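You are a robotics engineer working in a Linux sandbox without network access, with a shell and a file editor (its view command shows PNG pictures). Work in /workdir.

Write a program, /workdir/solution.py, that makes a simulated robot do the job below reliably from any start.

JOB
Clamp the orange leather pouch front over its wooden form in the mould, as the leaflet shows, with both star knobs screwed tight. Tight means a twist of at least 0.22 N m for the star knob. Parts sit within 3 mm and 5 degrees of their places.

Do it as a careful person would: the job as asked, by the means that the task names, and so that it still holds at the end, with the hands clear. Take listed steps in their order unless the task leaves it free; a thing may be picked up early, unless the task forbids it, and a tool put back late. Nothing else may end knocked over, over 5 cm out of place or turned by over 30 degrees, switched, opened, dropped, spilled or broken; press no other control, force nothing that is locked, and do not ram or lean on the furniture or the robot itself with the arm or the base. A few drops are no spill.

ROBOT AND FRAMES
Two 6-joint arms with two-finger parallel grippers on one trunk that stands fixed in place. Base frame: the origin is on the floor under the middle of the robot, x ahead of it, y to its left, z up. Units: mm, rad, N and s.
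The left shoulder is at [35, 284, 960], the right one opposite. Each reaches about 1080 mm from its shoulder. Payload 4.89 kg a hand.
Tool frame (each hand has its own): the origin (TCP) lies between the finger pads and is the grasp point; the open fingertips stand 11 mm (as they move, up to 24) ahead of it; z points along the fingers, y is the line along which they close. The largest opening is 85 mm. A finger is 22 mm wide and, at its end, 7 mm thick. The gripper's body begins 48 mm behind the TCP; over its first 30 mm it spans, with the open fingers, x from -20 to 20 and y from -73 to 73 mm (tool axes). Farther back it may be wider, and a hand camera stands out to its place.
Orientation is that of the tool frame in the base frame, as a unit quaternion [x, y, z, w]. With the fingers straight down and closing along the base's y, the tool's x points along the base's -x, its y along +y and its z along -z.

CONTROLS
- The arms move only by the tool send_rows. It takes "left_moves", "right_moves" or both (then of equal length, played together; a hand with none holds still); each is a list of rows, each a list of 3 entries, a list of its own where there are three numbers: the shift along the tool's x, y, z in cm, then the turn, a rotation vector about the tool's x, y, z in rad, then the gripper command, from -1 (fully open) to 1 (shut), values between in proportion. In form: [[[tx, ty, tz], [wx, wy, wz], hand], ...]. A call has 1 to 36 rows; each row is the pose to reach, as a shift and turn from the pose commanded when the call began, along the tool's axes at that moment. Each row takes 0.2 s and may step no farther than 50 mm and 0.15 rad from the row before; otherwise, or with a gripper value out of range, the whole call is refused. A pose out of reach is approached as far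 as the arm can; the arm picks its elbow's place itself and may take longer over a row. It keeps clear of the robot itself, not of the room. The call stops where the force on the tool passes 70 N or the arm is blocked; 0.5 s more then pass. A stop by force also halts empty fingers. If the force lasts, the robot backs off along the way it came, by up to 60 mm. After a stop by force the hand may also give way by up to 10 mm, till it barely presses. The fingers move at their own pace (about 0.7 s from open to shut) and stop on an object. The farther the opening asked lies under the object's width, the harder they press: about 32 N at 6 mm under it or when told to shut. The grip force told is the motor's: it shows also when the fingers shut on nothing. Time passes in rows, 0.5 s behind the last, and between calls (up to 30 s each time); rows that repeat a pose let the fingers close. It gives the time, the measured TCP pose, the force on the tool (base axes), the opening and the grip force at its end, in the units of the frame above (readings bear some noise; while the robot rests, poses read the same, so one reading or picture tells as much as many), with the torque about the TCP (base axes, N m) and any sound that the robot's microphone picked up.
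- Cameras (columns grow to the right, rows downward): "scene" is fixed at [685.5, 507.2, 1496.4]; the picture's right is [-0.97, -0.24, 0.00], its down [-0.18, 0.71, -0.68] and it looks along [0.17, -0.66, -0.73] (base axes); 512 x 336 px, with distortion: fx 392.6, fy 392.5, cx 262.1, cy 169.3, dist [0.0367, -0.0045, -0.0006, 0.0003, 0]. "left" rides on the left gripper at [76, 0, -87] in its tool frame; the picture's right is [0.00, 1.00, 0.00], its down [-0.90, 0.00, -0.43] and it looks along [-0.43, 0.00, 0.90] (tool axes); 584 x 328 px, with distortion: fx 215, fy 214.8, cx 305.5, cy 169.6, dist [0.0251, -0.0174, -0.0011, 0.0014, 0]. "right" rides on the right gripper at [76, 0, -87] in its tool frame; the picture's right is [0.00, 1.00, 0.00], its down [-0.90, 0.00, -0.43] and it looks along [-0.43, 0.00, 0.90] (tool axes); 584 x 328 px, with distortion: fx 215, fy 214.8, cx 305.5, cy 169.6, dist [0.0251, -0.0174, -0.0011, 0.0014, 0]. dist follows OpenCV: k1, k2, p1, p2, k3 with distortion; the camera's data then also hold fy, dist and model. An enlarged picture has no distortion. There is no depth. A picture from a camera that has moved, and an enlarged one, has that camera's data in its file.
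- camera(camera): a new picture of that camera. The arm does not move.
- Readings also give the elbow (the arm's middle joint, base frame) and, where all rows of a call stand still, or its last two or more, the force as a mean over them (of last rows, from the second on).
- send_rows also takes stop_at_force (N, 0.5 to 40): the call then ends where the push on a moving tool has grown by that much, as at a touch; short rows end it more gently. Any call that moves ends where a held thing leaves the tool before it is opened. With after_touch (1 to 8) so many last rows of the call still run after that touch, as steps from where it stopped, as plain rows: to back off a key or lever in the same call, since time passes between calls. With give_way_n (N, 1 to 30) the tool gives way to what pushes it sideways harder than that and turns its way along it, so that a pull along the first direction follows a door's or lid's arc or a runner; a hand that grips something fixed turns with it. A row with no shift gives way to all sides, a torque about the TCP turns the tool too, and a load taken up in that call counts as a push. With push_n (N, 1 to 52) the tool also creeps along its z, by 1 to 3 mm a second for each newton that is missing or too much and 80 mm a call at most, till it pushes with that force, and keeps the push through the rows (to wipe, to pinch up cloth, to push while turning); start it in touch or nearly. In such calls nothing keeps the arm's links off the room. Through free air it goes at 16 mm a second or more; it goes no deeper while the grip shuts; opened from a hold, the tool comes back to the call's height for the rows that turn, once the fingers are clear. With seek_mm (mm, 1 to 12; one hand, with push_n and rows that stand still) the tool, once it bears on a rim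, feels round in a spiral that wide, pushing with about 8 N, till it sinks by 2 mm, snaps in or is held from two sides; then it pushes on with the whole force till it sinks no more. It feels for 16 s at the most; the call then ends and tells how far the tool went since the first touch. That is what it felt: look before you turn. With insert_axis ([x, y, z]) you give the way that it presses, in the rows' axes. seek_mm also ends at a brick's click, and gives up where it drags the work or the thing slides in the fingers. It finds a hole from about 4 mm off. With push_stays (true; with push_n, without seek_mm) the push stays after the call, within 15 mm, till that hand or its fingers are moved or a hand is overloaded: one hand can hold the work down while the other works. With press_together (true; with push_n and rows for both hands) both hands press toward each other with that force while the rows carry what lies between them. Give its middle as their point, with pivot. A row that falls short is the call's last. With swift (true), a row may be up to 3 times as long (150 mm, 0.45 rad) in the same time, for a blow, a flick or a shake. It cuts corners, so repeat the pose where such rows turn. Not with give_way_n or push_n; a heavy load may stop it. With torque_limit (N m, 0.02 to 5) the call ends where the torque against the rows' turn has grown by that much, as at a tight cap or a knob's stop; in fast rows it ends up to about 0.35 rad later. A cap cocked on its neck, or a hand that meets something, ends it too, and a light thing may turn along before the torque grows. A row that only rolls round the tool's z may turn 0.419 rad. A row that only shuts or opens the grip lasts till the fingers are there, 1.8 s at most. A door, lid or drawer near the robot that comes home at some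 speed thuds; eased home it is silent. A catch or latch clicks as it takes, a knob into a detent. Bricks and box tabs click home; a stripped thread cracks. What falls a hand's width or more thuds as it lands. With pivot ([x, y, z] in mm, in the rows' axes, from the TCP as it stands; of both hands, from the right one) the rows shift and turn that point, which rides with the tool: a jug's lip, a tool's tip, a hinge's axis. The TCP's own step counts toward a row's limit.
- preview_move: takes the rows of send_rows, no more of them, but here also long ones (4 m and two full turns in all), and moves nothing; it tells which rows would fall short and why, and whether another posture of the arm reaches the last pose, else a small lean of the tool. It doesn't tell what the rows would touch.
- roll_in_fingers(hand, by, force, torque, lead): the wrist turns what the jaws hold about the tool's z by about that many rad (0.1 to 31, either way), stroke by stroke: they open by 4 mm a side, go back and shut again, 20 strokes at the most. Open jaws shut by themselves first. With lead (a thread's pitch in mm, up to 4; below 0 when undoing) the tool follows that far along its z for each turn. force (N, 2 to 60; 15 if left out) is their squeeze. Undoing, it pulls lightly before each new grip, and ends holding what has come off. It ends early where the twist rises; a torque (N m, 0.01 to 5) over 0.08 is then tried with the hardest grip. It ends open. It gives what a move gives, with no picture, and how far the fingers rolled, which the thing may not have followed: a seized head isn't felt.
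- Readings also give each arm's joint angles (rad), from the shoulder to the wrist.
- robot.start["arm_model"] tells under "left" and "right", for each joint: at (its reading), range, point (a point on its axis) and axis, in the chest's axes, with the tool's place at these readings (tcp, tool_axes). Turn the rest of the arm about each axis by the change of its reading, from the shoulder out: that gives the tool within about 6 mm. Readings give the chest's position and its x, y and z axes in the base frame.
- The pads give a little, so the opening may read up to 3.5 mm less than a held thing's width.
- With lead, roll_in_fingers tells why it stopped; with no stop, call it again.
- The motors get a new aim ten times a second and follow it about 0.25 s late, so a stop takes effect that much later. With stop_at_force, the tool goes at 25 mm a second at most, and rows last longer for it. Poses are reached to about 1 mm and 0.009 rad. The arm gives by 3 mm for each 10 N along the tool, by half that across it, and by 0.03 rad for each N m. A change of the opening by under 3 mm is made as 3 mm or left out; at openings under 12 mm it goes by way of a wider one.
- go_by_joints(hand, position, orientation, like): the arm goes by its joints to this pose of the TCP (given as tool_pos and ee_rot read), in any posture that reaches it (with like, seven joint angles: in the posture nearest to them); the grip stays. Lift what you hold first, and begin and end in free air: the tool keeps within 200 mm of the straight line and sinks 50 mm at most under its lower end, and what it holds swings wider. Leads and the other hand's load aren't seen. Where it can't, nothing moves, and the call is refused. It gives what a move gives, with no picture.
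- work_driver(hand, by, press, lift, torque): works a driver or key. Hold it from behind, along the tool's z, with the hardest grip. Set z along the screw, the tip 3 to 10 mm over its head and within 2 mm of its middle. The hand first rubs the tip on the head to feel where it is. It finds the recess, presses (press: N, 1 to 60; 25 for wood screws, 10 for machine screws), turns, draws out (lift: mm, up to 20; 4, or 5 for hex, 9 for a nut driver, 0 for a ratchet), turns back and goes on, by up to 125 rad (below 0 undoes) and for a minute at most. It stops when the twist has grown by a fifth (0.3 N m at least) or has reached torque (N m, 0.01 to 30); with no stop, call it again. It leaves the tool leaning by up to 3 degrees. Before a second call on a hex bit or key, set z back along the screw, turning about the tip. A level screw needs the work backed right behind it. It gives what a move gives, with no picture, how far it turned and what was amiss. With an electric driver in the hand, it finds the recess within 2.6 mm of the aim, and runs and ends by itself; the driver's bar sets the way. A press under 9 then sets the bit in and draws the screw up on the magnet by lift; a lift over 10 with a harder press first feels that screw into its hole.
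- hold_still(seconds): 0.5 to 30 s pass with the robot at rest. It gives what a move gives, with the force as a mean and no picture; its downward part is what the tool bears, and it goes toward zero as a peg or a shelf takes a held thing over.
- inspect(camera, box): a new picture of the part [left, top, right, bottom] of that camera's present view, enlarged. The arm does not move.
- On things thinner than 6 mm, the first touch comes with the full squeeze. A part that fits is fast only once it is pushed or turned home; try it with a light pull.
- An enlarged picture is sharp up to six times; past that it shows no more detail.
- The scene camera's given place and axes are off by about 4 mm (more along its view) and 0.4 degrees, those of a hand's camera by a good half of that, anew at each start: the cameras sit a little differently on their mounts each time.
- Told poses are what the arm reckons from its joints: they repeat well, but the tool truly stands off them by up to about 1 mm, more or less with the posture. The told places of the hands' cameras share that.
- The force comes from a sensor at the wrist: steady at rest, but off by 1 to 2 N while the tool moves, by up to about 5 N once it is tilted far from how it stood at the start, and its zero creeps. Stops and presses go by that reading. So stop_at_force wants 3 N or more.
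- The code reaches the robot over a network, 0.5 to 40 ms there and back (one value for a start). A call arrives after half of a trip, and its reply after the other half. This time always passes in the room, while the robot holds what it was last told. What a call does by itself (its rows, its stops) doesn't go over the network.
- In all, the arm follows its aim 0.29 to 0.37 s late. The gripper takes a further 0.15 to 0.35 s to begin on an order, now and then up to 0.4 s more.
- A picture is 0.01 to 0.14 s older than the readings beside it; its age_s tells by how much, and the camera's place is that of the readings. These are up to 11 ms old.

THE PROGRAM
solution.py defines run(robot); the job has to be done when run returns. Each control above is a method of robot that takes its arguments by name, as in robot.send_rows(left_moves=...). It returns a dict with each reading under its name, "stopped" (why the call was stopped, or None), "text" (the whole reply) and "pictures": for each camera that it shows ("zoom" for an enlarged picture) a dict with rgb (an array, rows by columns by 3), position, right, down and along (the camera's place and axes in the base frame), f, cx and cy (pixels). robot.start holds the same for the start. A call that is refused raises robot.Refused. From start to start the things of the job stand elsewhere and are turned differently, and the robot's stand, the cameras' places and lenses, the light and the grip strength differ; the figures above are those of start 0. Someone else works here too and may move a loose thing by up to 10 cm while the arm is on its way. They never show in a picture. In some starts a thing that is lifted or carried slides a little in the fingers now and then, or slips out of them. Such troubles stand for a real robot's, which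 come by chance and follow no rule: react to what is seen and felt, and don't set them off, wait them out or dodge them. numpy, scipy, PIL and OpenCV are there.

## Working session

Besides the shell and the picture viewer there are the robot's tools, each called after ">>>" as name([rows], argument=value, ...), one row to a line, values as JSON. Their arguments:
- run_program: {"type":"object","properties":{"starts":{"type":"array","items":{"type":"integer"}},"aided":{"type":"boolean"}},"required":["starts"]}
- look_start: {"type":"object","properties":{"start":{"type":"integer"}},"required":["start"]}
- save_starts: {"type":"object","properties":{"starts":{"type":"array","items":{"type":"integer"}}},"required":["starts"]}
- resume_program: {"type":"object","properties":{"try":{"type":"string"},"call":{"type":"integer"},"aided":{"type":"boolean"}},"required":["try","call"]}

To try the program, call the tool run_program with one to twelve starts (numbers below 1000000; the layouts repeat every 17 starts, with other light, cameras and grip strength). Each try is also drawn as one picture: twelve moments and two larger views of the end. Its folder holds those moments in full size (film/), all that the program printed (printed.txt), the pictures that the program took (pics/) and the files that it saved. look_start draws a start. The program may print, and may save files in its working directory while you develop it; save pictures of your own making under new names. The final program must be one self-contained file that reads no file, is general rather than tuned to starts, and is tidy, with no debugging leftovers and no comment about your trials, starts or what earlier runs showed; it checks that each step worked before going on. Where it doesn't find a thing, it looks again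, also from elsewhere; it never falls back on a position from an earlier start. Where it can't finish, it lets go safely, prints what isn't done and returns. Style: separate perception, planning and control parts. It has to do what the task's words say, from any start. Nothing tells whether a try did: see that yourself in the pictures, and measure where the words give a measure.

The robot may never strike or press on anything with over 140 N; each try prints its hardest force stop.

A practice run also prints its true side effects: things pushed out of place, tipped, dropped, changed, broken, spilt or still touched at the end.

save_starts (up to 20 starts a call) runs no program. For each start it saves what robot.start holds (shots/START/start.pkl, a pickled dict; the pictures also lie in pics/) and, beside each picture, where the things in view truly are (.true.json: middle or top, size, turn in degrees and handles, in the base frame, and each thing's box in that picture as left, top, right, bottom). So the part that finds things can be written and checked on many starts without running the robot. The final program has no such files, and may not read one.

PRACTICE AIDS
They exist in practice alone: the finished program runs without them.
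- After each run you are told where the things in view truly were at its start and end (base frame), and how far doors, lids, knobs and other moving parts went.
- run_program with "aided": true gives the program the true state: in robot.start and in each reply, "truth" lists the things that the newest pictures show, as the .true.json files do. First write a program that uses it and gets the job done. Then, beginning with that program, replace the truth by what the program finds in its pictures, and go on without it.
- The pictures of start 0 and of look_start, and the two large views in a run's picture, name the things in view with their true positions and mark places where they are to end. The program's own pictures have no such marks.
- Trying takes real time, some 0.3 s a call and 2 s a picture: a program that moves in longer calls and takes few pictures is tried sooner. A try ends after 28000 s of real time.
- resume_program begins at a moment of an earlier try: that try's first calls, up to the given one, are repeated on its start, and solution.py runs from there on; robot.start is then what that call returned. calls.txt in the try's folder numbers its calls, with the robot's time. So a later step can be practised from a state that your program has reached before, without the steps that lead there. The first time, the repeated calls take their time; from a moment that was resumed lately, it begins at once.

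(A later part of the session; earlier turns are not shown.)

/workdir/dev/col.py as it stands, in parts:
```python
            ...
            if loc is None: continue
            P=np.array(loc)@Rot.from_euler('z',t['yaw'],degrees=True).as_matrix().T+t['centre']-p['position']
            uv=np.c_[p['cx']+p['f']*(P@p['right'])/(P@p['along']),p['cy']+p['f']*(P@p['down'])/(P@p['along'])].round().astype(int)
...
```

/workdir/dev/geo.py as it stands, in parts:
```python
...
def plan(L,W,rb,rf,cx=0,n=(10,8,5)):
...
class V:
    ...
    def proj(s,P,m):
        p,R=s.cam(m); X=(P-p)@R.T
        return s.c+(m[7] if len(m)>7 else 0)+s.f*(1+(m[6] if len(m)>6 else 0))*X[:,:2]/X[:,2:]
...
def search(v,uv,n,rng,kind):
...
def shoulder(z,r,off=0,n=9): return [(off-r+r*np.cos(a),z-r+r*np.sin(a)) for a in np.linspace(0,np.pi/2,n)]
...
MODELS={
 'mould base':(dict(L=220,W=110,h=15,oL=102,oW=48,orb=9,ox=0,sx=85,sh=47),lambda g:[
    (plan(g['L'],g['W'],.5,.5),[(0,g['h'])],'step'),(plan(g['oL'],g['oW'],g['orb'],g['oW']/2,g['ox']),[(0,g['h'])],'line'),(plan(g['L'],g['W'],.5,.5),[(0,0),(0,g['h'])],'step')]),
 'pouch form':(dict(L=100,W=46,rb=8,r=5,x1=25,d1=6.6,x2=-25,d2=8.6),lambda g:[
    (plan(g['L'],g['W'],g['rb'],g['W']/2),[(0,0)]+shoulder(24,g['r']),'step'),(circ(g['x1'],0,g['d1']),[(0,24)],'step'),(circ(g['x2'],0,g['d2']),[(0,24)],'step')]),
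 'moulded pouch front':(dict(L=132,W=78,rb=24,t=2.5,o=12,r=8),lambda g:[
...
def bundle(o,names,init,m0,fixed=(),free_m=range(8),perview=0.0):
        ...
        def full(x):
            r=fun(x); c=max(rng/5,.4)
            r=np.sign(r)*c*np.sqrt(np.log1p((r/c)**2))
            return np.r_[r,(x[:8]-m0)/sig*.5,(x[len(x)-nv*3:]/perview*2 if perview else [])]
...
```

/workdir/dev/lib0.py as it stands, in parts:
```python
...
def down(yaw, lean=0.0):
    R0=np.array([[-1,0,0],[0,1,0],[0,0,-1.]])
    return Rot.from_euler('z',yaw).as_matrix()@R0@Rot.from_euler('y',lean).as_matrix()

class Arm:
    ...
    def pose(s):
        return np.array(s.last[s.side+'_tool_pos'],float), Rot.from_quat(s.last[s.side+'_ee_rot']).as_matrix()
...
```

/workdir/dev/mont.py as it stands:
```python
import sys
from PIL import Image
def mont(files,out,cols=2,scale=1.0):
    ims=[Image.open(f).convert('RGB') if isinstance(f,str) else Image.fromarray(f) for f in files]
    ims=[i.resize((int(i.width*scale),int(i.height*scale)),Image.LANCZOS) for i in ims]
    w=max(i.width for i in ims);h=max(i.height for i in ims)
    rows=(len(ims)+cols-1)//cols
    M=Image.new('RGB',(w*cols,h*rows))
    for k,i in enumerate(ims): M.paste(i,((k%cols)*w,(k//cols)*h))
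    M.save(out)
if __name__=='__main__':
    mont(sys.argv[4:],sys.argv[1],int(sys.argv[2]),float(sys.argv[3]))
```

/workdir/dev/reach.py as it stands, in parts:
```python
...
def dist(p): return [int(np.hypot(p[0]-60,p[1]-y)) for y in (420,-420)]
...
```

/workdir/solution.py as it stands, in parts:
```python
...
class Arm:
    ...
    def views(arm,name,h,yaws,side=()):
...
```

```bash
cd /workdir; cat > dev/geo3.py <<'EOF'
import sys; sys.path.insert(0,'dev')
from geo import *
g0=dict(L=220,W=110,h=18,oL=102,oW=47.7,orb=8,ox=0,sx=85,sh=47)
MODELS['mould base']=(g0,lambda g:[(plan(g['L'],g['W'],.5,.5),[(0,g['h'])],'step'),(plan(g['oL'],g['oW'],g['orb'],g['oW']/2,g['ox']),[(0,g['h'])],'line')])
res={}
for s in (4,6,10):
    o=pickle.load(open(f'runs/008_start{s}/out.pkl','rb')); t=o['base']
    for side in ('left','right'):
        m=np.zeros(8); m[7]=-.5
        print('start',s,side)
        a,m,ps=bundle({'mould base':o[side+'_views']},['mould base'],{'mould base':[*t['centre'][:2],752,np.radians(t['yaw'])]},m,fixed=[('mould base',k) for k in ('L','h')],free_m=range(7),perview=.4)
        res[s,side]=m
pickle.dump(res,open('dev/mounts.pkl','wb'))
o=pickle.load(open(f'runs/008_start4/out.pkl','rb'))
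for k in range(3):
    bundle({'mould base':[o['conv%d'%k]]},['mould base'],{'mould base':[669.3,-23.3,752,np.radians(127)]},res[4,'left'],fixed=[('mould base',k) for k in g0],free_m=[])
mont([o[k]['rgb'] for k in ('left_both','left_f1','gap65','gap45','gap22','gap0')],'/tmp/a.png',2,1.3)
EOF
python3 dev/geo3.py | sed "s/'sx.*//"
```

```text
start 4 left
mount [ 8.4770e-01 -1.0731e+00  3.1466e+00  2.3000e-03 -2.0000e-03 -6.0000e-04
 -2.7000e-03 -5.0000e-01] median px 0.09615023177578089
mould base [669.27 -23.2  752.69] 126.77 {'L': 220.0, 'W': 110.04, 'h': 18.0, 'oL': 102.04, 'oW': 47.69, 'orb': 7.96, 'ox': -0.13, 
[[0.19, 0.04, -0.01], [-0.09, -0.12, 0.05], [0.03, 0.1, -0.14], [-0.02, 0.0, -0.02], [-0.04, 0.03, 0.04], [-0.07, -0.05, 0.08]]
start 4 right
mount [-2.1407e+00  1.8217e+00  2.2530e+00 -1.9000e-03  7.7000e-03 -7.9000e-03
 -1.0100e-02 -5.0000e-01] median px 0.10091309382230651
mould base [670.01 -24.07 751.87] 126.67 {'L': 220.0, 'W': 109.68, 'h': 18.0, 'oL': 102.12, 'oW': 47.7, 'orb': 7.95, 'ox': -0.11, 
[[0.1, 0.05, -0.08], [-0.02, -0.03, 0.01], [0.05, -0.24, -0.14], [-0.15, 0.14, -0.02], [-0.01, -0.02, 0.12], [0.03, 0.11, 0.11]]
start 6 left
mount [-0.4628  1.1023  0.1458 -0.0035  0.0018 -0.0052 -0.0192 -0.5   ] median px 0.12432403599561265
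mould base [625.05  -7.57 753.13] 103.03 {'L': 220.0, 'W': 109.98, 'h': 18.0, 'oL': 102.03, 'oW': 47.7, 'orb': 7.95, 'ox': 0.01, 
[[0.1, 0.1, -0.09], [0.01, -0.19, 0.06], [0.0, -0.01, -0.08], [-0.03, -0.05, -0.03], [-0.02, 0.09, 0.12], [-0.06, 0.05, 0.02]]
start 6 right
mount [ 1.2381e+00  3.1080e+00  5.3780e+00  1.9000e-03 -0.0000e+00 -4.8000e-03
 -1.6400e-02 -5.0000e-01] median px 0.12367781700206294
mould base [624.83  -6.12 752.08] 103.08 {'L': 220.0, 'W': 109.94, 'h': 18.0, 'oL': 102.02, 'oW': 47.7, 'orb': 7.96, 'ox': -0.02, 
[[0.06, 0.0, -0.04], [-0.05, -0.16, -0.01], [-0.06, -0.01, -0.14], [0.11, -0.0, -0.02], [-0.05, 0.06, 0.15], [-0.01, 0.11, 0.08]]
start 10 left
mount [ 0.0456 -1.2623  0.8538  0.0054 -0.0029 -0.0017 -0.0061 -0.5   ] median px 0.10933598968639796
mould base [640.98 -73.94 753.16] -63.34 {'L': 220.0, 'W': 110.16, 'h': 18.0, 'oL': 101.87, 'oW': 47.61, 'orb': 8.03, 'ox': 0.08, 
[[0.08, -0.01, -0.06], [-0.01, -0.06, 0.06], [-0.04, -0.09, -0.07], [-0.08, 0.08, 0.07], [0.09, 0.01, 0.17], [-0.04, 0.07, -0.17]]
start 10 right
mount [ 2.8770e-01 -8.4440e-01 -1.2384e+00  3.4000e-03 -1.7000e-03  1.0000e-03
 -7.8000e-03 -5.0000e-01] median px 0.12012307213808235
mould base [640.22 -73.27 751.36] -63.37 {'L': 220.0, 'W': 110.11, 'h': 18.0, 'oL': 102.01, 'oW': 47.66, 'orb': 8.01, 'ox': 0.13, 
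[[0.12, 0.09, -0.09], [-0.07, -0.18, -0.01], [0.0, 0.1, 0.01], [-0.01, -0.02, 0.07], [-0.06, 0.02, -0.08], [0.02, -0.02, 0.1]]
mount [ 8.4770e-01 -1.0731e+00  3.1466e+00  2.3000e-03 -2.0000e-03 -6.0000e-04
 -2.7000e-03 -5.0000e-01] median px 0.10503123241257363
mould base [669.62 -23.34 752.81] 126.77 {'L': 220.0, 'W': 110.0, 'h': 18.0, 'oL': 102.0, 'oW': 47.7, 'orb': 8.0, 'ox': 0.0, 
mount [ 8.4770e-01 -1.0731e+00  3.1466e+00  2.3000e-03 -2.0000e-03 -6.0000e-04
 -2.7000e-03 -5.0000e-01] median px 0.0698186636100715
mould base [669.71 -23.37 752.7 ] 126.75 {'L': 220.0, 'W': 110.0, 'h': 18.0, 'oL': 102.0, 'oW': 47.7, 'orb': 8.0, 'ox': 0.0, 
mount [ 8.4770e-01 -1.0731e+00  3.1466e+00  2.3000e-03 -2.0000e-03 -6.0000e-04
 -2.7000e-03 -5.0000e-01] median px 0.0688748451065238
mould base [669.24 -23.38 753.5 ] 126.72 {'L': 220.0, 'W': 110.0, 'h': 18.0, 'oL': 102.0, 'oW': 47.7, 'orb': 8.0, 'ox': 0.0, 
```

View /tmp/a.png

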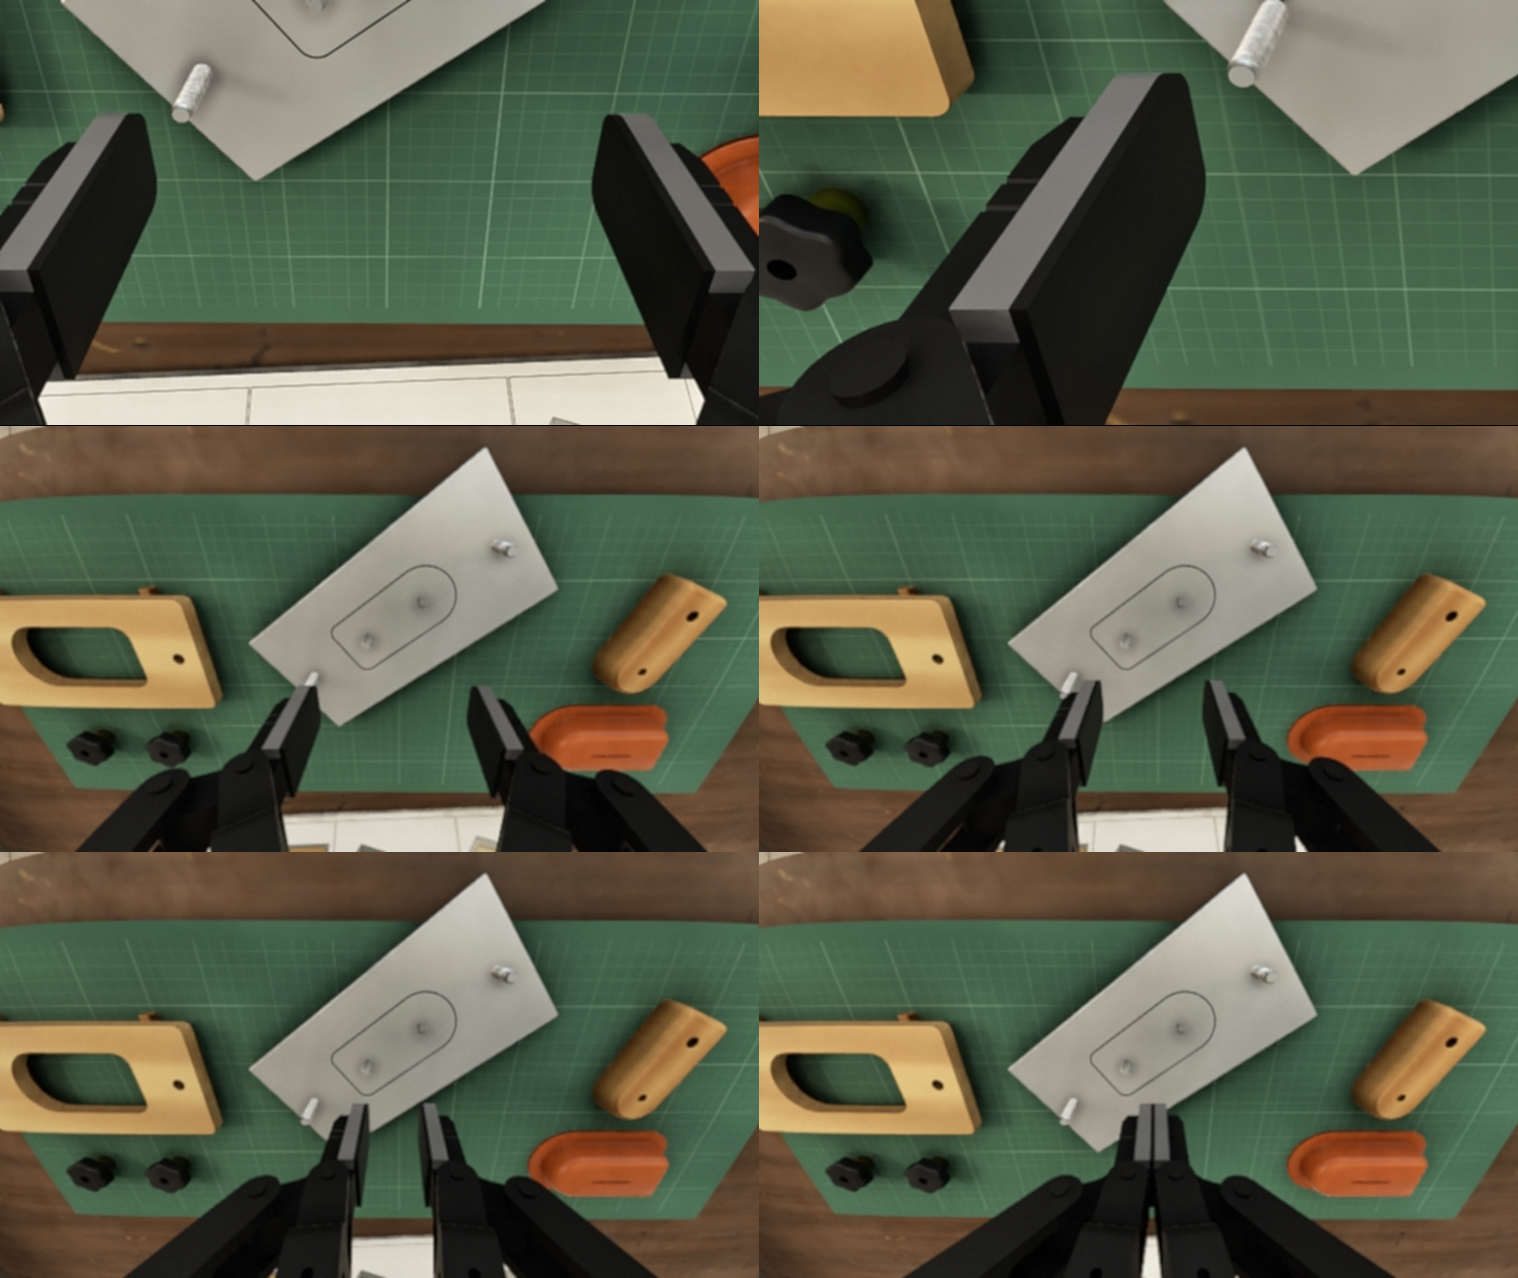

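```bash
cd /workdir; cat > dev/geo4.py <<'EOF'
import sys,io,contextlib; sys.path.insert(0,'dev')
from geo import *
g0=dict(L=220,W=110,h=18,oL=102,oW=47.7,orb=8,ox=0,sx=85,sh=47,h2=18)
MODELS['mould base']=(g0,lambda g:[(plan(g['L'],g['W'],.5,.5),[(0,g['h2'])],'step'),(plan(g['oL'],g['oW'],g['orb'],g['oW']/2,g['ox']),[(0,g['h'])],'line')])
def fing(g):
    P=[];T=[]
    for s in (1,-1):
        for a,b,n in (([g[0],s*g[1],-20],[g[0],s*g[1],4],12),([-g[0],s*42.6,-12],[-g[0],s*42.6,4],12),([g[2],s*44.5,g[3]],[g[2],s*48.5,g[3]],6),([g[0],s*45,g[4]],[g[0],s*48.5,g[4]],6),([-4,s*42.6,g[5]],[4,s*42.6,g[5]],6)):
            a=np.array(a,float);b=np.array(b,float)
            for t in np.linspace(0,1,n): P.append(a+t*(b-a)); T.append((b-a)/np.linalg.norm(b-a))
    return np.array(P),np.array(T)
data={}
for s in (4,6,10):
    o=pickle.load(open(f'runs/008_start{s}/out.pkl','rb')); t=o['base']
    for side in ('left','right'):
      for var in (0,1):
        m=np.zeros(8); m[7]=-.5
        buf=io.StringIO()
        with contextlib.redirect_stdout(buf):
            a,m,ps=bundle({'mould base':o[side+'_views']},['mould base'],{'mould base':[*t['centre'][:2],752,np.radians(t['yaw'])]},m,fixed=[('mould base',k) for k in ('oL','h')],free_m=range(6+var),perview=.4)
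        if var==0: print(buf.getvalue().split('\n')[2][:200].replace("'",''))
        data[s,side,var]=(m,o[side+'_both'],ps['mould base'])
pickle.dump(data,open('dev/mounts.pkl','wb'))
for var in (0,1):
  g=np.array([11,49.8,10.5,9,-26,11])
  for (s,side,v_),(m,z,ps) in data.items():
    if v_!=var: continue
    v=V(z); p,R=z['tool']; d=np.zeros(3)
    def pr(d):
        P,T=fing(g); uv=v.proj((P+d)@R.T+p,m); t=v.proj((P+d+.1*T)@R.T+p,m)-uv; t/=np.linalg.norm(t,axis=1,keepdims=True); return uv,np.c_[t[:,1],-t[:,0]]
    for rng in (6,4,3):
        uv,n=pr(d); q,ok=search(v,uv,n,rng,'step')
        d=least_squares(lambda d:((pr(d)[0]-q)*n).sum(1)[ok],d,loss='soft_l1',f_scale=1).x
    r=((pr(d)[0]-q)*n).sum(1)
    print(var,s,side,'m',np.round(m[:3],1),np.round(m[3:7]*1000,1),'z',round(ps[2],1),'finger',np.round(d,2),[round(float(np.median(x)),1) for x in np.split(r[:42],[12,24,30,36])])
EOF
python3 dev/geo4.py
```

```text
mould base [669.32 -23.23 752.79] 126.81 {L: 220.89, W: 110.57, h: 18.0, oL: 102.0, oW: 47.69, orb: 7.97, ox: -0.07, sx: 85.0, sh: 47.0, h2: 17.14}
[[0.03, 0.05, 0.01], [-0.04, -0.02, -0.05], [0.07, -0.26, -0.07], [-0.15, 0.13, -0.06], [-0.04, -0.03, 0.09], [0.12, 0.14, 0.06]]
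mould base [625.08  -7.59 753.23] 102.93 {L: 220.79, W: 110.45, h: 18.0, oL: 102.0, oW: 47.7, orb: 7.98, ox: 0.01, sx: 85.0, sh: 47.0, h2: 17.15}
mould base [624.86  -6.08 752.25] 102.97 {L: 220.56, W: 110.37, h: 18.0, oL: 102.0, oW: 47.69, orb: 7.99, ox: -0.07, sx: 85.0, sh: 47.0, h2: 17.2}
[[0.04, 0.02, 0.02], [-0.0, -0.06, 0.06], [-0.04, -0.1, -0.02], [-0.09, 0.11, 0.06], [0.04, -0.02, 0.17], [0.06, 0.04, -0.29]]
mould base [640.27 -73.32 751.67] -63.37 {L: 220.77, W: 110.57, h: 18.0, oL: 102.0, oW: 47.68, orb: 7.99, ox: 0.08, sx: 85.0, sh: 47.0, h2: 17.2}
0 4 left m [ 0.6 -0.5  2.7] [-0.4 -3.2  0.4  0. ] z 752.8 finger [-0.13  0.46 -2.25] [-0.8, 1.4, -1.0, 0.2, 0.2]
0 4 right m [-2.3  2.2  0.5] [-3.5  6.8 -7.   0. ] z 752.0 finger [-1.01 -0.48 -1.1 ] [-0.7, 1.1, 0.0, 0.6, 0.2]
0 6 left m [-0.7  1.2 -3.7] [-3.6  1.2 -6.5 -0. ] z 753.2 finger [-0.39 -1.22 -1.9 ] [-0.7, 1.2, -0.0, 0.2, 0.3]
0 6 right m [1.  3.3 2.2] [ 1.5 -0.6 -6.1  0. ] z 752.3 finger [-0.53 -0.32 -1.49] [-0.6, 1.3, -0.1, 0.1, 0.1]
0 10 left m [-0.  -0.6 -1. ] [ 3.5 -3.  -2.4  0. ] z 753.6 finger [ 0.29 -0.78 -2.09] [-0.9, 1.4, -0.6, -0.0, 0.4]
0 10 right m [ 0.2 -0.3 -3.1] [ 1.9 -2.   1.3  0. ] z 751.7 finger [ 0.22 -0.21 -1.2 ] [-0.9, 1.2, -0.2, 0.4, 0.3]
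1 4 left m [ 0.7 -0.5  1.8] [ 0.1 -3.   0.3  4.1] z 752.8 finger [ 0.09  0.47 -2.66] [-0.7, 1.4, -1.0, 0.3, 0.1]
1 4 right m [-2.3  2.2  0.4] [-3.5  6.8 -7.   0.4] z 752.0 finger [-1.   -0.48 -1.14] [-0.7, 1.1, 0.0, 0.6, 0.2]
1 6 left m [-0.7  1.2 -3.1] [-3.9  1.  -6.4 -2.7] z 753.2 finger [-0.53 -1.24 -1.64] [-0.7, 1.2, -0.0, 0.2, 0.4]
1 6 right m [1.  3.3 2. ] [ 1.5 -0.5 -6.1  0.6] z 752.3 finger [-0.5  -0.32 -1.55] [-0.6, 1.3, -0.1, 0.1, 0.1]
1 10 left m [-0.  -0.6 -1.7] [ 3.8 -3.  -2.7  3.6] z 753.6 finger [ 0.47 -0.81 -2.44] [-0.9, 1.3, -0.6, 0.1, 0.2]
1 10 right m [ 0.3 -0.4 -3.9] [ 2.3 -1.8  1.1  3.9] z 751.7 finger [ 0.41 -0.21 -1.57] [-0.9, 1.2, -0.3, 0.5, 0.2]
```

```bash
cd /workdir; sed -i "s/for k in ('oL','h')/for k in ('L','h')/; s/for var in (0,1):/for var in (0,):/; s/print(buf.getvalue().split('\\\\n')\[2\]\[:200\].replace(\"'\",''))/print([l for l in buf.getvalue().split('\\\\n') if l.startswith('mould')][0].replace(\"'\",''))/" dev/geo4.py; cat >> dev/geo4.py <<'EOF'
def fing2(g):
    P=[];T=[]
    for s in (1,-1):
        for a,b,n in (([11,s*g[0],-22],[11,s*g[0],2],12),([11,s*g[1],-22],[11,s*g[1],2],12),([-11,s*g[2],-18],[-11,s*g[2],2],12),([g[3],s*44.8,g[4]],[g[3],s*48.3,g[4]],6),([11,s*45,g[5]],[11,s*48.5,g[5]],6),([-4,s*42.6,g[6]],[4,s*42.6,g[6]],6)):
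            a=np.array(a,float);b=np.array(b,float)
            for t in np.linspace(0,1,n): P.append(a+t*(b-a)); T.append((b-a)/np.linalg.norm(b-a))
    return np.array(P),np.array(T)
keys=list(data); vs=[V(data[k][1]) for k in keys]
x=np.r_[49.8,43.8,42.6,10.5,8,-27.5,9.5,np.zeros(36)]
def pr(x,i):
    m,z,_=data[keys[i]]; p,R=z['tool']; d=x[7+6*i:13+6*i]; Q=Rot.from_rotvec(d[3:]).as_matrix()
    P,T=fing2(x[:7]); f=lambda P:vs[i].proj((P@Q.T+d[:3])@R.T+p,m)
    uv=f(P); t=f(P+.1*T)-uv; t/=np.linalg.norm(t,axis=1,keepdims=True); return uv,np.c_[t[:,1],-t[:,0]]
for rng in (5,3,2,2):
    M=[]
    for i in range(6):
        uv,n=pr(x,i); M.append(search(vs[i],uv,n,rng,'step')+(n,))
    fun=lambda x:np.r_[np.concatenate([((pr(x,i)[0]-q)*n).sum(1)*ok for i,(q,ok,n) in enumerate(M)]),(x[7:].reshape(6,6)/[.5,.5,.5,.005,.005,.005]).ravel()*.5,(x[3]-10.5)*5]
    x=least_squares(fun,x,loss='soft_l1',f_scale=.5,x_scale='jac').x
print(np.round(x[:7],2)); print(np.round(x[7:].reshape(6,6)*[1,1,1,1e3,1e3,1e3],2)); r=fun(x)[:648].reshape(6,2,54); print(np.median(abs(r)), [round(float(np.sqrt((a**2).mean())),2) for a in np.split(r,[12,24,36,42,48],axis=2)])
ims=[]
for i in (0,3):
    im=cv2.resize(vs[i].img.astype(np.uint8),None,fx=2,fy=2,interpolation=cv2.INTER_CUBIC)
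    for u in pr(x,i)[0]: cv2.circle(im,tuple(int(a) for a in np.round((u*2+.5)*16)),20,(0,255,255),-1,cv2.LINE_AA,4)
    ims.append(im[150:620])
o=pickle.load(open(f'runs/008_start4/out.pkl','rb')); m=data[4,'left',0][0]
def tip(g): return 11+np.sqrt(56.8**2-(37.06-(85-g)/2)**2)-43.03
sub=[]
for k in ('left_full','gap53','gap22','gap0'):
    z=o[k]; v=V(z); p,R=z['tool']; g=z['gap']; K=np.array([[v.f,0,v.c[0]],[0,v.f,v.c[1]],[0,0,1]]); im=cv2.undistort(z['rgb'],K,z['dist']); im=np.clip((im/255.)**.6*255,0,255).astype(np.uint8)
    t=tip(g); h=g/2
    for s in (1,-1):
        for pts in ([(11,h,t),(11,h+8,t),(11,h,t-39),(11,h+8,t-39)],[(8,h+5,t-12),(8,h+13,t-14),(8,h+15,t-40),(8,h+5,t-40)],[(14,h+3,t-38),(14,h+17,t-36),(14,h+31,t-47),(14,h+31,t-58),(14,h,t-58)],[(20,h+1,t-50),(20,h+14,t-50),(20,6,-85),(20,20,-85)],[(10,h+20,t-44),(10,h+32,t-46),(10,h+38,t-56),(10,45,-90),(10,20,-90)]):
            P=np.array([(a*e,b*s,c) for a,b,c in pts for e in (1,-1)]); uv=v.proj(P@R.T+p,m)
            cv2.polylines(im,[cv2.convexHull(uv.round().astype(np.int32))],True,(255,0,0),1)
    sub.append(im[170:])
ims.append(np.vstack([np.hstack(sub[:2]),np.hstack(sub[2:])]))
Image=__import__('PIL.Image').Image; Image.fromarray(np.vstack(ims)).save('/tmp/a.png')
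EOF
python3 dev/geo4.py
```

```text
mould base [669.32 -23.23 752.33] 126.81 {L: 220.0, W: 110.13, h: 18.0, oL: 101.6, oW: 47.5, orb: 7.93, ox: -0.07, sx: 85.0, sh: 47.0, h2: 17.15}
mould base [670.06 -24.09 751.63] 126.69 {L: 220.0, W: 109.85, h: 18.0, oL: 101.69, oW: 47.54, orb: 7.91, ox: -0.04, sx: 85.0, sh: 47.0, h2: 17.07}
mould base [625.08  -7.58 752.82] 102.92 {L: 220.0, W: 110.05, h: 18.0, oL: 101.61, oW: 47.53, orb: 7.92, ox: 0.0, sx: 85.0, sh: 47.0, h2: 17.16}
mould base [624.86  -6.13 751.9 ] 102.97 {L: 220.0, W: 110.06, h: 18.0, oL: 101.68, oW: 47.55, orb: 7.95, ox: -0.03, sx: 85.0, sh: 47.0, h2: 17.18}
mould base [641.   -73.97 753.06] -63.39 {L: 220.0, W: 110.24, h: 18.0, oL: 101.55, oW: 47.49, orb: 7.99, ox: 0.07, sx: 85.0, sh: 47.0, h2: 17.28}
mould base [640.26 -73.32 751.27] -63.38 {L: 220.0, W: 110.19, h: 18.0, oL: 101.65, oW: 47.51, orb: 7.96, ox: 0.09, sx: 85.0, sh: 47.0, h2: 17.2}
0 4 left m [ 0.6 -0.9  3.9] [-0.2 -3.2  0.3  0. ] z 752.3 finger [-0.24  0.45 -0.99] [-0.8, 1.4, -1.0, 0.3, 0.3]
0 4 right m [-2.3  1.8  1.3] [-3.3  6.9 -7.   0. ] z 751.6 finger [-1.08 -0.47 -0.2 ] [-0.7, 1.1, 0.0, 0.6, 0.2]
0 6 left m [-0.6  0.8 -2.6] [-3.5  1.4 -6.6 -0. ] z 752.8 finger [-0.5  -1.21 -0.74] [-0.7, 1.2, -0.0, 0.2, 0.3]
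0 6 right m [1.  2.9 3.1] [ 1.6 -0.5 -6.2  0. ] z 751.9 finger [-0.61 -0.32 -0.53] [-0.6, 1.3, -0.1, 0.0, 0.1]
0 10 left m [ 0.  -1.1  0.4] [ 3.7 -2.8 -2.6  0. ] z 753.1 finger [ 0.17 -0.78 -0.68] [-0.9, 1.4, -0.5, -0.0, 0.4]
0 10 right m [ 0.3 -0.7 -2. ] [ 2.  -1.8  1.2  0. ] z 751.3 finger [ 0.11 -0.2  -0.08] [-0.9, 1.2, -0.2, 0.4, 0.3]
[ 49.31  44.16  42.72  10.49   8.03 -26.95  10.37]
[[ 0.19  0.4  -0.36 -2.62  1.47 -2.07]
 [-0.62 -0.42  0.27  0.67 -0.85  2.49]
 [-0.08 -1.16 -0.25  1.06 -1.7   2.67]
 [-0.2  -0.28 -0.03  0.93 -1.7   1.68]
 [ 0.54 -0.83 -0.06 -2.01  0.46 -2.19]
 [ 0.51 -0.21  0.5  -1.88  0.63 -0.01]]
0.09964724105169825 [0.13, 0.21, 0.13, 0.61, 0.08, 0.24]
```

View /tmp/a.png

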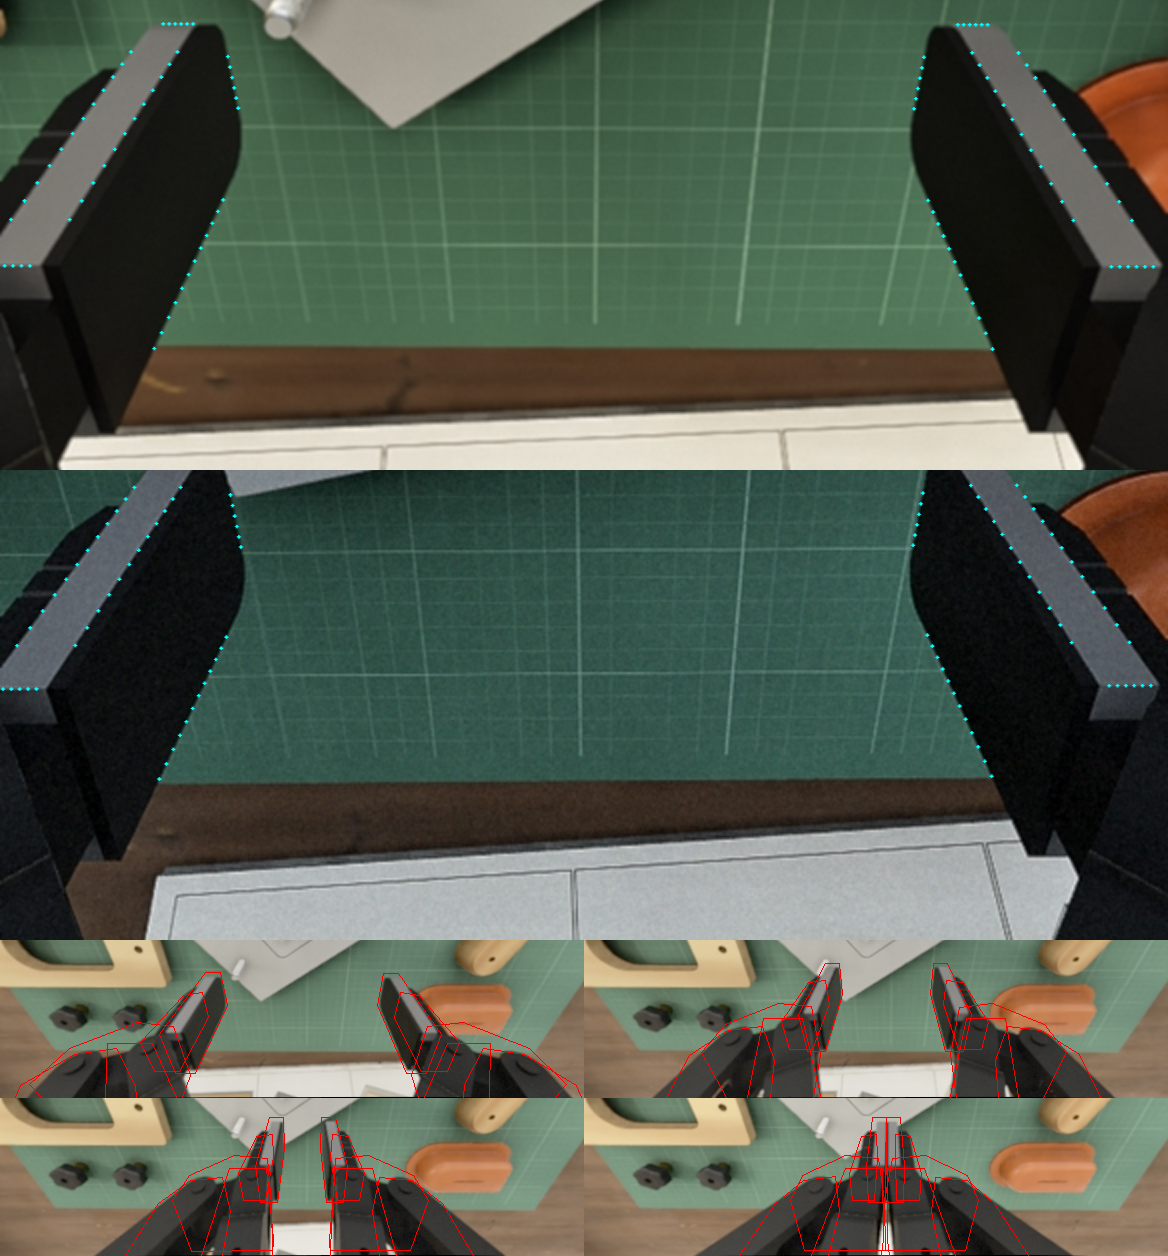

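```bash
cd /workdir; df -h . | tail -1; cat dev/lib0.py > solution.py; cat >> solution.py <<'EOF'

def run(robot):
    side='right'
    a=Arm(robot,side); cp,cR=a.pose()
    def go(tag,p,R,step=40,hold=1,show=True,**kw):
        nonlocal cp,cR
        p=np.array(p,float); d=cR.T@(p-cp); w=Rot.from_matrix(cR.T@R).as_rotvec()
        n=max(1,int(math.ceil(max(np.linalg.norm(d)/step,np.linalg.norm(w)/.13))))
        rows=[[list(d*(i+1)/n/10),list(w*(i+1)/n),-1] for i in range(n)]; rows+=[rows[-1]]*hold
        a.last=robot.send_rows(right_moves=rows,**kw); cp,cR=p,R
        q,Q=a.pose()
        print(f'{tag:12s}',np.round(q-cp,1),np.round(Rot.from_matrix(Q@cR.T).as_rotvec()*1000).astype(int),end=' | ' if not show else '\n')
    for P,y in (([700,-100,900],0),([850,-50,880],1.5),([760,-300,900],-1)):
        P=np.array(P,float); R=down(y)
        go('far',P,R,show=False); go('again',P,R,hold=3)
        go('down20',P-[0,0,20],R,show=False); go('again',P-[0,0,20],R)
        go('slow10',P-[0,0,30],R,step=2,stop_at_force=8,show=False); go('slow10',P-[0,0,40],R,step=2,stop_at_force=8)
        go('slow5',P-[0,0,45],R,step=1,stop_at_force=8,show=False); go('slow5',P-[0,0,50],R,step=1,stop_at_force=8)
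        go('up20',P-[0,0,30],R,show=False); go('down5',P-[0,0,35],R,step=2)
        go('x+1',P-[-1,0,35],R,show=False); go('y+1',P-[-1,-1,35],R)
        go('yaw+.005',P-[-1,-1,35],down(y+.005),show=False); go('yaw+.015',P-[-1,-1,35],down(y+.015))
        go('yaw 0',P-[-1,-1,35],down(y),show=False); go('slow10',P-[-1,-1,45],R,step=2,stop_at_force=8)
EOF
```

```text
/dev/vda        252G  1.6G   80G   2% /
```

>>> run_program(starts=[0])

```text
start 0: the program ran to its end; ended at 73 s after 48 calls; force stops 0; side effects: none; picture: runs/009_start0/film.png
truly, at the start (base frame, mm): mould base middle [838.0, -60.0, 775.0], turned -38.0 degrees; pouch form middle [796.0, 145.0, 764.0], turned -90.0 degrees; moulded pouch front middle [901.0, 146.0, 766.0], turned -90.0 degrees; clamp frame middle [803.0, -325.0, 768.0], turned -90.0 degrees; star knob middle [908.0, -284.0, 764.0], turned -90.0 degrees; star knob middle [928.0, -373.0, 764.0], turned -151.0 degrees
truly, at the end (base frame, mm): mould base middle [838.0, -60.0, 775.0], turned -38.0 degrees; pouch form middle [796.0, 145.0, 764.0], turned -90.0 degrees; moulded pouch front middle [901.0, 146.0, 766.0], turned -90.0 degrees; clamp frame middle [803.0, -325.0, 768.0], turned -90.0 degrees; star knob middle [908.0, -284.0, 764.0], turned -90.0 degrees; star knob middle [928.0, -373.0, 764.0], turned -151.0 degrees; pouch mould board middle [837.0, -75.0, 751.0], turned -90.0 degrees; pouch mould leaflet middle [1145.0, -128.0, 873.0], turned -94.0 degrees
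far          [-0.2  0.4 -0.3] [ 0  2 -2] | again        [-0.1  0.2 -0.1] [ 0  0 -2]
down20       [-0.2  0.2 -0.1] [ 0  0 -2] | again        [-0.1  0.2  0. ] [ 0  0 -2]
slow10       [ 0.1 -0.1  0. ] [ 0  0 -2] | slow10       [0.2 0.  0.4] [ 0  0 -2]
slow5        [ 0.4 -0.2  0.1] [ 0  0 -2] | slow5        [ 0.2  0.  -0.5] [ 0  0 -2]
up20         [-0.1 -0.1  0.3] [ 0  0 -2] | down5        [-0.1 -0.2 -0.2] [ 0  0 -2]
x+1          [ 0.   0.  -0.3] [ 0  0 -2] | y+1          [-0.3  0.  -0.2] [ 0  0 -2]
yaw+.005     [-0.3  0.  -0.2] [0 0 1] | yaw+.015     [-0.3  0.  -0.2] [0 0 1]
yaw 0        [-0.3  0.  -0.2] [ 0  0 -2] | slow10       [-0.1  0.2  0.3] [ 0  0 -2]
far          [-0.2 -0.1 -0.5] [-3  3 -4] | again        [-0.2 -0.1 -0.2] [-3  3 -4]
down20       [-0.2 -0.1  0.2] [-3  3 -4] | again        [-0.2 -0.1  0.2] [-3  3 -4]
slow10       [-0.4 -0.3  0.3] [-3  3 -4] | slow10       [-0.4 -0.2  0.4] [-3  3 -4]
slow5        [-0.3 -0.3  0.1] [-3  3 -4] | slow5        [-0.2 -0.1 -0.2] [-3  3 -4]
up20         [-0.5  0.   0.2] [-3  3 -4] | down5        [-0.4  0.   0.2] [-3  3 -4]
x+1          [-0.4  0.2  0.1] [-3  3 -4] | y+1          [0.3 0.6 0.2] [-3  3 -4]
yaw+.005     [0.3 0.6 0.1] [-4  4 -1] | yaw+.015     [0.3 0.6 0.1] [-3  3 -2]
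yaw 0        [0.3 0.6 0.1] [-3  3  4] | slow10       [0.1 0.3 0.2] [-3  3  4]
far          [-0.5  0.   0. ] [ 3  1 -2] | again        [-0.4  0.2 -0.1] [ 2  4 -2]
down20       [-0.4  0.4  0.2] [ 2  4 -2] | again        [-0.4  0.3  0.3] [ 2  4 -2]
slow10       [-0.1  0.3 -0.2] [ 2  4 -2] | slow10       [-0.2  0.3  0.1] [ 2  4 -2]
slow5        [0.  0.5 0. ] [ 2  4 -2] | slow5        [ 0.2  0.5 -0.2] [ 2  4 -2]
up20         [ 0.1  0.2 -0.1] [ 2  4 -2] | down5        [0.2 0.6 0. ] [ 2  4 -2]
x+1          [0. 0. 0.] [ 2  4 -2] | y+1          [-0.4  0.1  0. ] [ 2  4 -2]
yaw+.005     [-0.4  0.1  0. ] [ 2  4 -7] | yaw+.015     [-0.4  0.1  0. ] [2 4 0]
yaw 0        [-0.4  0.1  0. ] [ 2  4 -2] | slow10       [-0.1 -0.2  0.5] [ 2  4 -2]
```

```bash
cd /workdir; cat runs/009_start0/printed.txt | head -8
```

```text
far          [-0.2  0.4 -0.3] [ 0  2 -2] | again        [-0.1  0.2 -0.1] [ 0  0 -2]
down20       [-0.2  0.2 -0.1] [ 0  0 -2] | again        [-0.1  0.2  0. ] [ 0  0 -2]
slow10       [ 0.1 -0.1  0. ] [ 0  0 -2] | slow10       [0.2 0.  0.4] [ 0  0 -2]
slow5        [ 0.4 -0.2  0.1] [ 0  0 -2] | slow5        [ 0.2  0.  -0.5] [ 0  0 -2]
up20         [-0.1 -0.1  0.3] [ 0  0 -2] | down5        [-0.1 -0.2 -0.2] [ 0  0 -2]
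x+1          [ 0.   0.  -0.3] [ 0  0 -2] | y+1          [-0.3  0.  -0.2] [ 0  0 -2]
yaw+.005     [-0.3  0.  -0.2] [0 0 1] | yaw+.015     [-0.3  0.  -0.2] [0 0 1]
yaw 0        [-0.3  0.  -0.2] [ 0  0 -2] | slow10       [-0.1  0.2  0.3] [ 0  0 -2]
```

```bash
mkdir -p /workdir/src; cd /workdir; cat > src/1_parts.py <<'EOF'
"""Clamp a moulded leather pouch front over its wooden form, as the leaflet shows.

The form goes onto the two pins of the mould base, the pouch front over the form, the clamp
frame onto the two studs, and a star knob is screwed tight on each stud.

Lengths are in mm and angles in rad; a pose is a 4 x 4 matrix in the robot's base frame.
"""
import itertools
import math
from dataclasses import dataclass, field
from functools import cached_property

import cv2
import numpy as np
from scipy.spatial import ConvexHull
from scipy.spatial.transform import Rotation

# ======================================================================================
# Geometry
# ======================================================================================


def make_pose(position, rotation):
    pose = np.eye(4)
    pose[:3, :3], pose[:3, 3] = rotation, position
    return pose


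def shift(x=0.0, y=0.0, z=0.0):
    return make_pose((x, y, z), np.eye(3))


def turn(x=0.0, y=0.0, z=0.0):
    """The pose turned by a rotation vector."""
    return make_pose(0.0, cv2.Rodrigues(np.array([x, y, z], float))[0])


def level(x, y, z, yaw):
    return shift(x, y, z) @ turn(z=yaw)


def inverse(pose):
    return make_pose(-pose[:3, :3].T @ pose[:3, 3], pose[:3, :3].T)


def apply(pose, points):
    return np.asarray(points, float) @ pose[:3, :3].T + pose[:3, 3]


def raised(pose, height):
    return shift(z=height) @ pose


def levelled(pose):
    return level(*pose[:3, 3], yaw_of(pose))


def yaw_of(pose):
    return math.atan2(pose[1, 0], pose[0, 0])


def tilt_of(pose):
    return math.acos(np.clip(pose[2, 2], -1.0, 1.0))


def rotation_of(pose):
    return Rotation.from_matrix(pose[:3, :3]).as_rotvec()


def distance(a, b):
    return float(np.linalg.norm(a[:3, 3] - b[:3, 3]))


def flat_distance(a, b):
    return float(np.linalg.norm(a[:2, 3] - b[:2, 3]))


def angle_between(a, b):
    return float(np.linalg.norm(rotation_of(inverse(a) @ b)))


def unit(vectors):
    return vectors / (np.linalg.norm(vectors, axis=-1, keepdims=True) + 1e-12)


def wrap(angle):
    return (angle + math.pi) % math.tau - math.pi


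HALF_TURN = turn(z=math.pi)
POINTING_DOWN = turn(y=math.pi)

# ======================================================================================
# Shapes of the parts and of the gripper
#
# A part's own frame lies in the middle of its underside, with x towards its round end.
# ======================================================================================

HIDDEN, OTHER, MAT, METAL, WOOD, LEATHER, DARK = range(7)

BASE_TOP = 18.0
FRAME_SEAT = 20.4
KNOB_SEAT = 32.4
STUD_TOP = 47.0
STUD_X = 88.0
THREAD_PITCH = 1.25
FULL_OPENING = 85.0


def rounded_outline(length, width, back_radius, front_radius, spacing=3.0):
    """Points and outward normals round a rectangle with rounded corners."""
    radii = (front_radius, back_radius, back_radius, front_radius)
    signs = ((1, 1), (-1, 1), (-1, -1), (1, -1))
    centres = [np.multiply(s, (length / 2 - r, width / 2 - r)) for s, r in zip(signs, radii)]
    points, normals = [], []

    def steps(extent):
        count = round(extent / spacing)
        return (np.arange(count) + 0.5) / max(count, 1)

    for k, radius in enumerate(radii):
        for angle in (k + steps(radius * math.pi / 2)) * math.pi / 2:
            normals.append(np.array([math.cos(angle), math.sin(angle)]))
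            points.append(centres[k] + radius * normals[-1])
        normal = np.array([math.cos((k + 1) * math.pi / 2), math.sin((k + 1) * math.pi / 2)])
        first, last = centres[k] + radius * normal, centres[(k + 1) % 4] + radii[(k + 1) % 4] * normal
        for share in steps(np.linalg.norm(last - first)):
            points.append(first + share * (last - first))
            normals.append(normal)
    return np.array(points), np.array(normals)


def circle_outline(x, diameter, count=20):
    angles = np.arange(count) * math.tau / count
    normals = np.c_[np.cos(angles), np.sin(angles)]
    return (x, 0.0) + normals * diameter / 2, normals


def star_outline(radius, depth, lobes=6, count=72):
    angles = np.arange(count) * math.tau / count
    outward, along = np.c_[np.cos(angles), np.sin(angles)], np.c_[-np.sin(angles), np.cos(angles)]
    radii = (radius - depth * np.cos(lobes * angles))[:, None]
    slopes = (depth * lobes * np.sin(lobes * angles))[:, None]
    return radii * outward, unit(radii * outward - slopes * along)


def extruded(outline, profile):
    """Corner points of a solid whose outline is set out by profile: (offset, height) pairs."""
    points, normals = outline
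    return np.vstack([np.c_[points + offset * normals, np.full(len(points), z)] for offset, z in profile])


def block(xs, ys, zs):
    return np.array(list(itertools.product(xs, ys, zs)), float)


class Rim:
    """An edge that a camera sees: the outermost line of a wall that runs round an outline."""

    def __init__(self, outline, profile, printed=False):
        self.points, self.normals = outline
        self.profile = np.array(profile, float)
        self.printed = printed

    def seen_from(self, eye):
        """Points and tangents of the edge for an eye at this place in the part's frame."""
        offsets, heights = self.profile.T
        outward = ((self.points - eye[:2]) * self.normals).sum(1)[:, None] + offsets
        outermost = np.argmax(outward / np.maximum(eye[2] - heights, 1.0), axis=1)
        points = np.c_[self.points + self.normals * offsets[outermost, None], heights[outermost]]
        return points, np.c_[-self.normals[:, 1], self.normals[:, 0], np.zeros(len(points))]


class Ridges:
    """Straight edges, each given by its two ends, that look alike from every place."""

    printed = False

    def __init__(self, segments, spacing=1.5):
        runs = [np.linspace(a, b, max(6, round(math.dist(a, b) / spacing))) for a, b in segments]
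        self.points = np.vstack(runs)
        self.tangents = np.vstack([np.tile(unit(run[-1] - run[0]), (len(run), 1)) for run in runs])

    def seen_from(self, eye):
        return self.points, self.tangents


@dataclass(eq=False)
class Part:
    name: str
    colour: int
    rims: list              # the edges that the cameras measure
    solids: list            # corner points of the convex pieces that it is made of
    symmetry: int = 1       # how many times it looks the same in a full turn
    grip_width: float = 0.0
    tip_height: float = 0.0  # of the fingertips over its underside while it is held
    grip_places: list = field(default_factory=list)  # (x, y, cost) of the middle of the fingers

    @cached_property
    def corners(self):
        points = np.vstack(self.solids)
        return points[ConvexHull(points).vertices]

    @cached_property
    def faces(self):
        return [np.unique(ConvexHull(solid).equations.round(4), axis=0) for solid in self.solids]

    @cached_property
    def size(self):
        return np.ptp(self.corners, axis=0)

    @cached_property
    def middle(self):
        return (self.corners.min(0) + self.corners.max(0)) / 2


def _base():
    return Part("mould base", METAL,
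                rims=[Rim(rounded_outline(220, 110.1, 0.1, 0.1, 5), [(0, BASE_TOP - 0.8)]),
                      Rim(rounded_outline(101.6, 47.5, 7.9, 23.75, 2.5), [(0, BASE_TOP)], printed=True)],
                solids=[block((-110, 110), (-55, 55), (0, BASE_TOP))])


def _stud():
    outline = circle_outline(0, 8, 32)
    return Part("stud", METAL, rims=[Rim(outline, [(0, STUD_TOP - 1), (-1, STUD_TOP)])],
                solids=[extruded(circle_outline(0, 8, 8), [(0, BASE_TOP), (0, STUD_TOP)])])


def _form():
    outline, profile = rounded_outline(100, 46, 7.2, 23), [(0, 0), (-1.6, 18.6), (-5.8, 24)]
    return Part("form", WOOD,
                rims=[Rim(outline, profile), Rim(circle_outline(24, 6.6), [(0, 24)]),
                      Rim(circle_outline(-28, 8.6), [(0, 24)])],
                solids=[extruded(rounded_outline(100, 46, 7.2, 23, 6), profile)],
                grip_width=45, tip_height=5.5, grip_places=[(0, 0, 0), (-15, 0, 0.6), (12, 0, 0.6)])


def _pouch():
    flange, dome = [(0, 0), (0, 2.4)], [(-12.4, 2.4), (-14.2, 19.5), (-16.8, 23.2), (-20.6, 27.8)]
    coarse = rounded_outline(132.2, 78.2, 23.4, 39.1, 7)
    return Part("pouch front", LEATHER,
                rims=[Rim(rounded_outline(132.2, 78.2, 23.4, 39.1), flange[1:] + dome[1:])],
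                solids=[extruded(coarse, flange), extruded(coarse, dome)],
                grip_width=53, tip_height=6.5, grip_places=[(0, 0, 0), (-18, 0, 0.6), (14, 0, 0.6)])


def _frame():
    top, thick = [(0, 12)], (0, 12)
    fillets = [np.array([(x, side * y, z) for x, y in ((55, 28), (39, 28), (55, 12)) for z in thick], float)
               for side in (1, -1)]
    return Part("clamp frame", WOOD,
                rims=[Rim(rounded_outline(210, 100, 6.3, 6.3, 4), top),
                      Rim(rounded_outline(110.1, 56.2, 12.3, 28.1), top),
                      Rim(circle_outline(STUD_X, 9.4), top), Rim(circle_outline(-STUD_X, 9.4), top)],
                solids=[block((-105, 105), (28, 50), thick), block((-105, 105), (-50, -28), thick),
                        block((55, 105), (-50, 50), thick), block((-105, -55), (-50, 50), thick), *fillets],
                grip_width=22, tip_height=1.5, grip_places=[(0, 39, 0), (0, -39, 0)])


def _knob():
    return Part("star knob", DARK,
                rims=[Rim(star_outline(17.9, 1.5), [(0, 14), (0, 22), (-0.9, 24.1), (-3.1, 25)]),
                      Rim(circle_outline(0, 8.6), [(0, 25)])],
                solids=[extruded(circle_outline(0, 37.6, 18), [(0, 14), (0, 23), (-2, 25)]),
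                        extruded(circle_outline(0, 19, 12), [(0, 0), (0, 14)])],
                symmetry=6, grip_width=37, tip_height=13, grip_places=[(0, 0, 0)])


def _open_pads():
    """Edges of the two finger pads, fully open, in the tool frame."""
    edges = [((11, 49.3, -22), (11, 49.3, 2)), ((11, 44.15, -22), (11, 44.15, 2)),
             ((-11, 42.7, -18), (-11, 42.7, 2)), ((10.5, 44.8, 8), (10.5, 48.3, 8)),
             ((11, 45, -26.95), (11, 48.5, -26.95)), ((-4, 42.6, 10.4), (4, 42.6, 10.4))]
    both = [np.multiply(edge, (1, side, 1)) for edge in edges for side in (1, -1)]
    return Part("finger pads", DARK, rims=[Ridges(both)], solids=[block((-11, 11), (-50, 50), (-27, 11))])


BASE, STUD, FORM, POUCH, FRAME, KNOB, OPEN_PADS = _base(), _stud(), _form(), _pouch(), _frame(), _knob(), _open_pads()
STUDS = (shift(x=STUD_X), shift(x=-STUD_X))
SEATS = {FORM: shift(z=BASE_TOP), POUCH: shift(z=BASE_TOP), FRAME: shift(z=FRAME_SEAT)}


def tip_reach(opening):
    """How far the fingertips stand ahead of the TCP: they swing on links 56.8 mm long."""
    return math.sqrt(56.8 ** 2 - (opening / 2 - 5.44) ** 2) - 32.03


def finger_solids(opening):
    """Convex pieces of both fingers in the tool frame, from the tips back."""
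    y, z = opening / 2, tip_reach(opening)
    sections = [(11, [(y, z), (y + 7.5, z), (y, z - 39), (y + 7.5, z - 39)]),
                (8, [(y + 5, z - 11), (y + 12, z - 13), (y + 15, z - 40), (y + 5, z - 40)]),
                (14, [(y + 3, z - 38), (y + 17, z - 37), (y + 28, z - 49), (y + 28, z - 58), (y, z - 58)]),
                (20, [(y + 1, z - 50), (y + 14, z - 50), (6, -85), (20, -85)]),
                (10, [(y + 20, z - 46), (y + 31, z - 47), (y + 37, z - 57), (45, -90), (20, -90)])]
    return [np.array([(x, side * y, z) for y, z in section for x in (half, -half)], float)
            for half, section in sections for side in (1, -1)]


def placed(part, pose):
    """The part's convex pieces at this pose."""
    return [apply(pose, solid) for solid in part.solids]


def height_range(part, pose):
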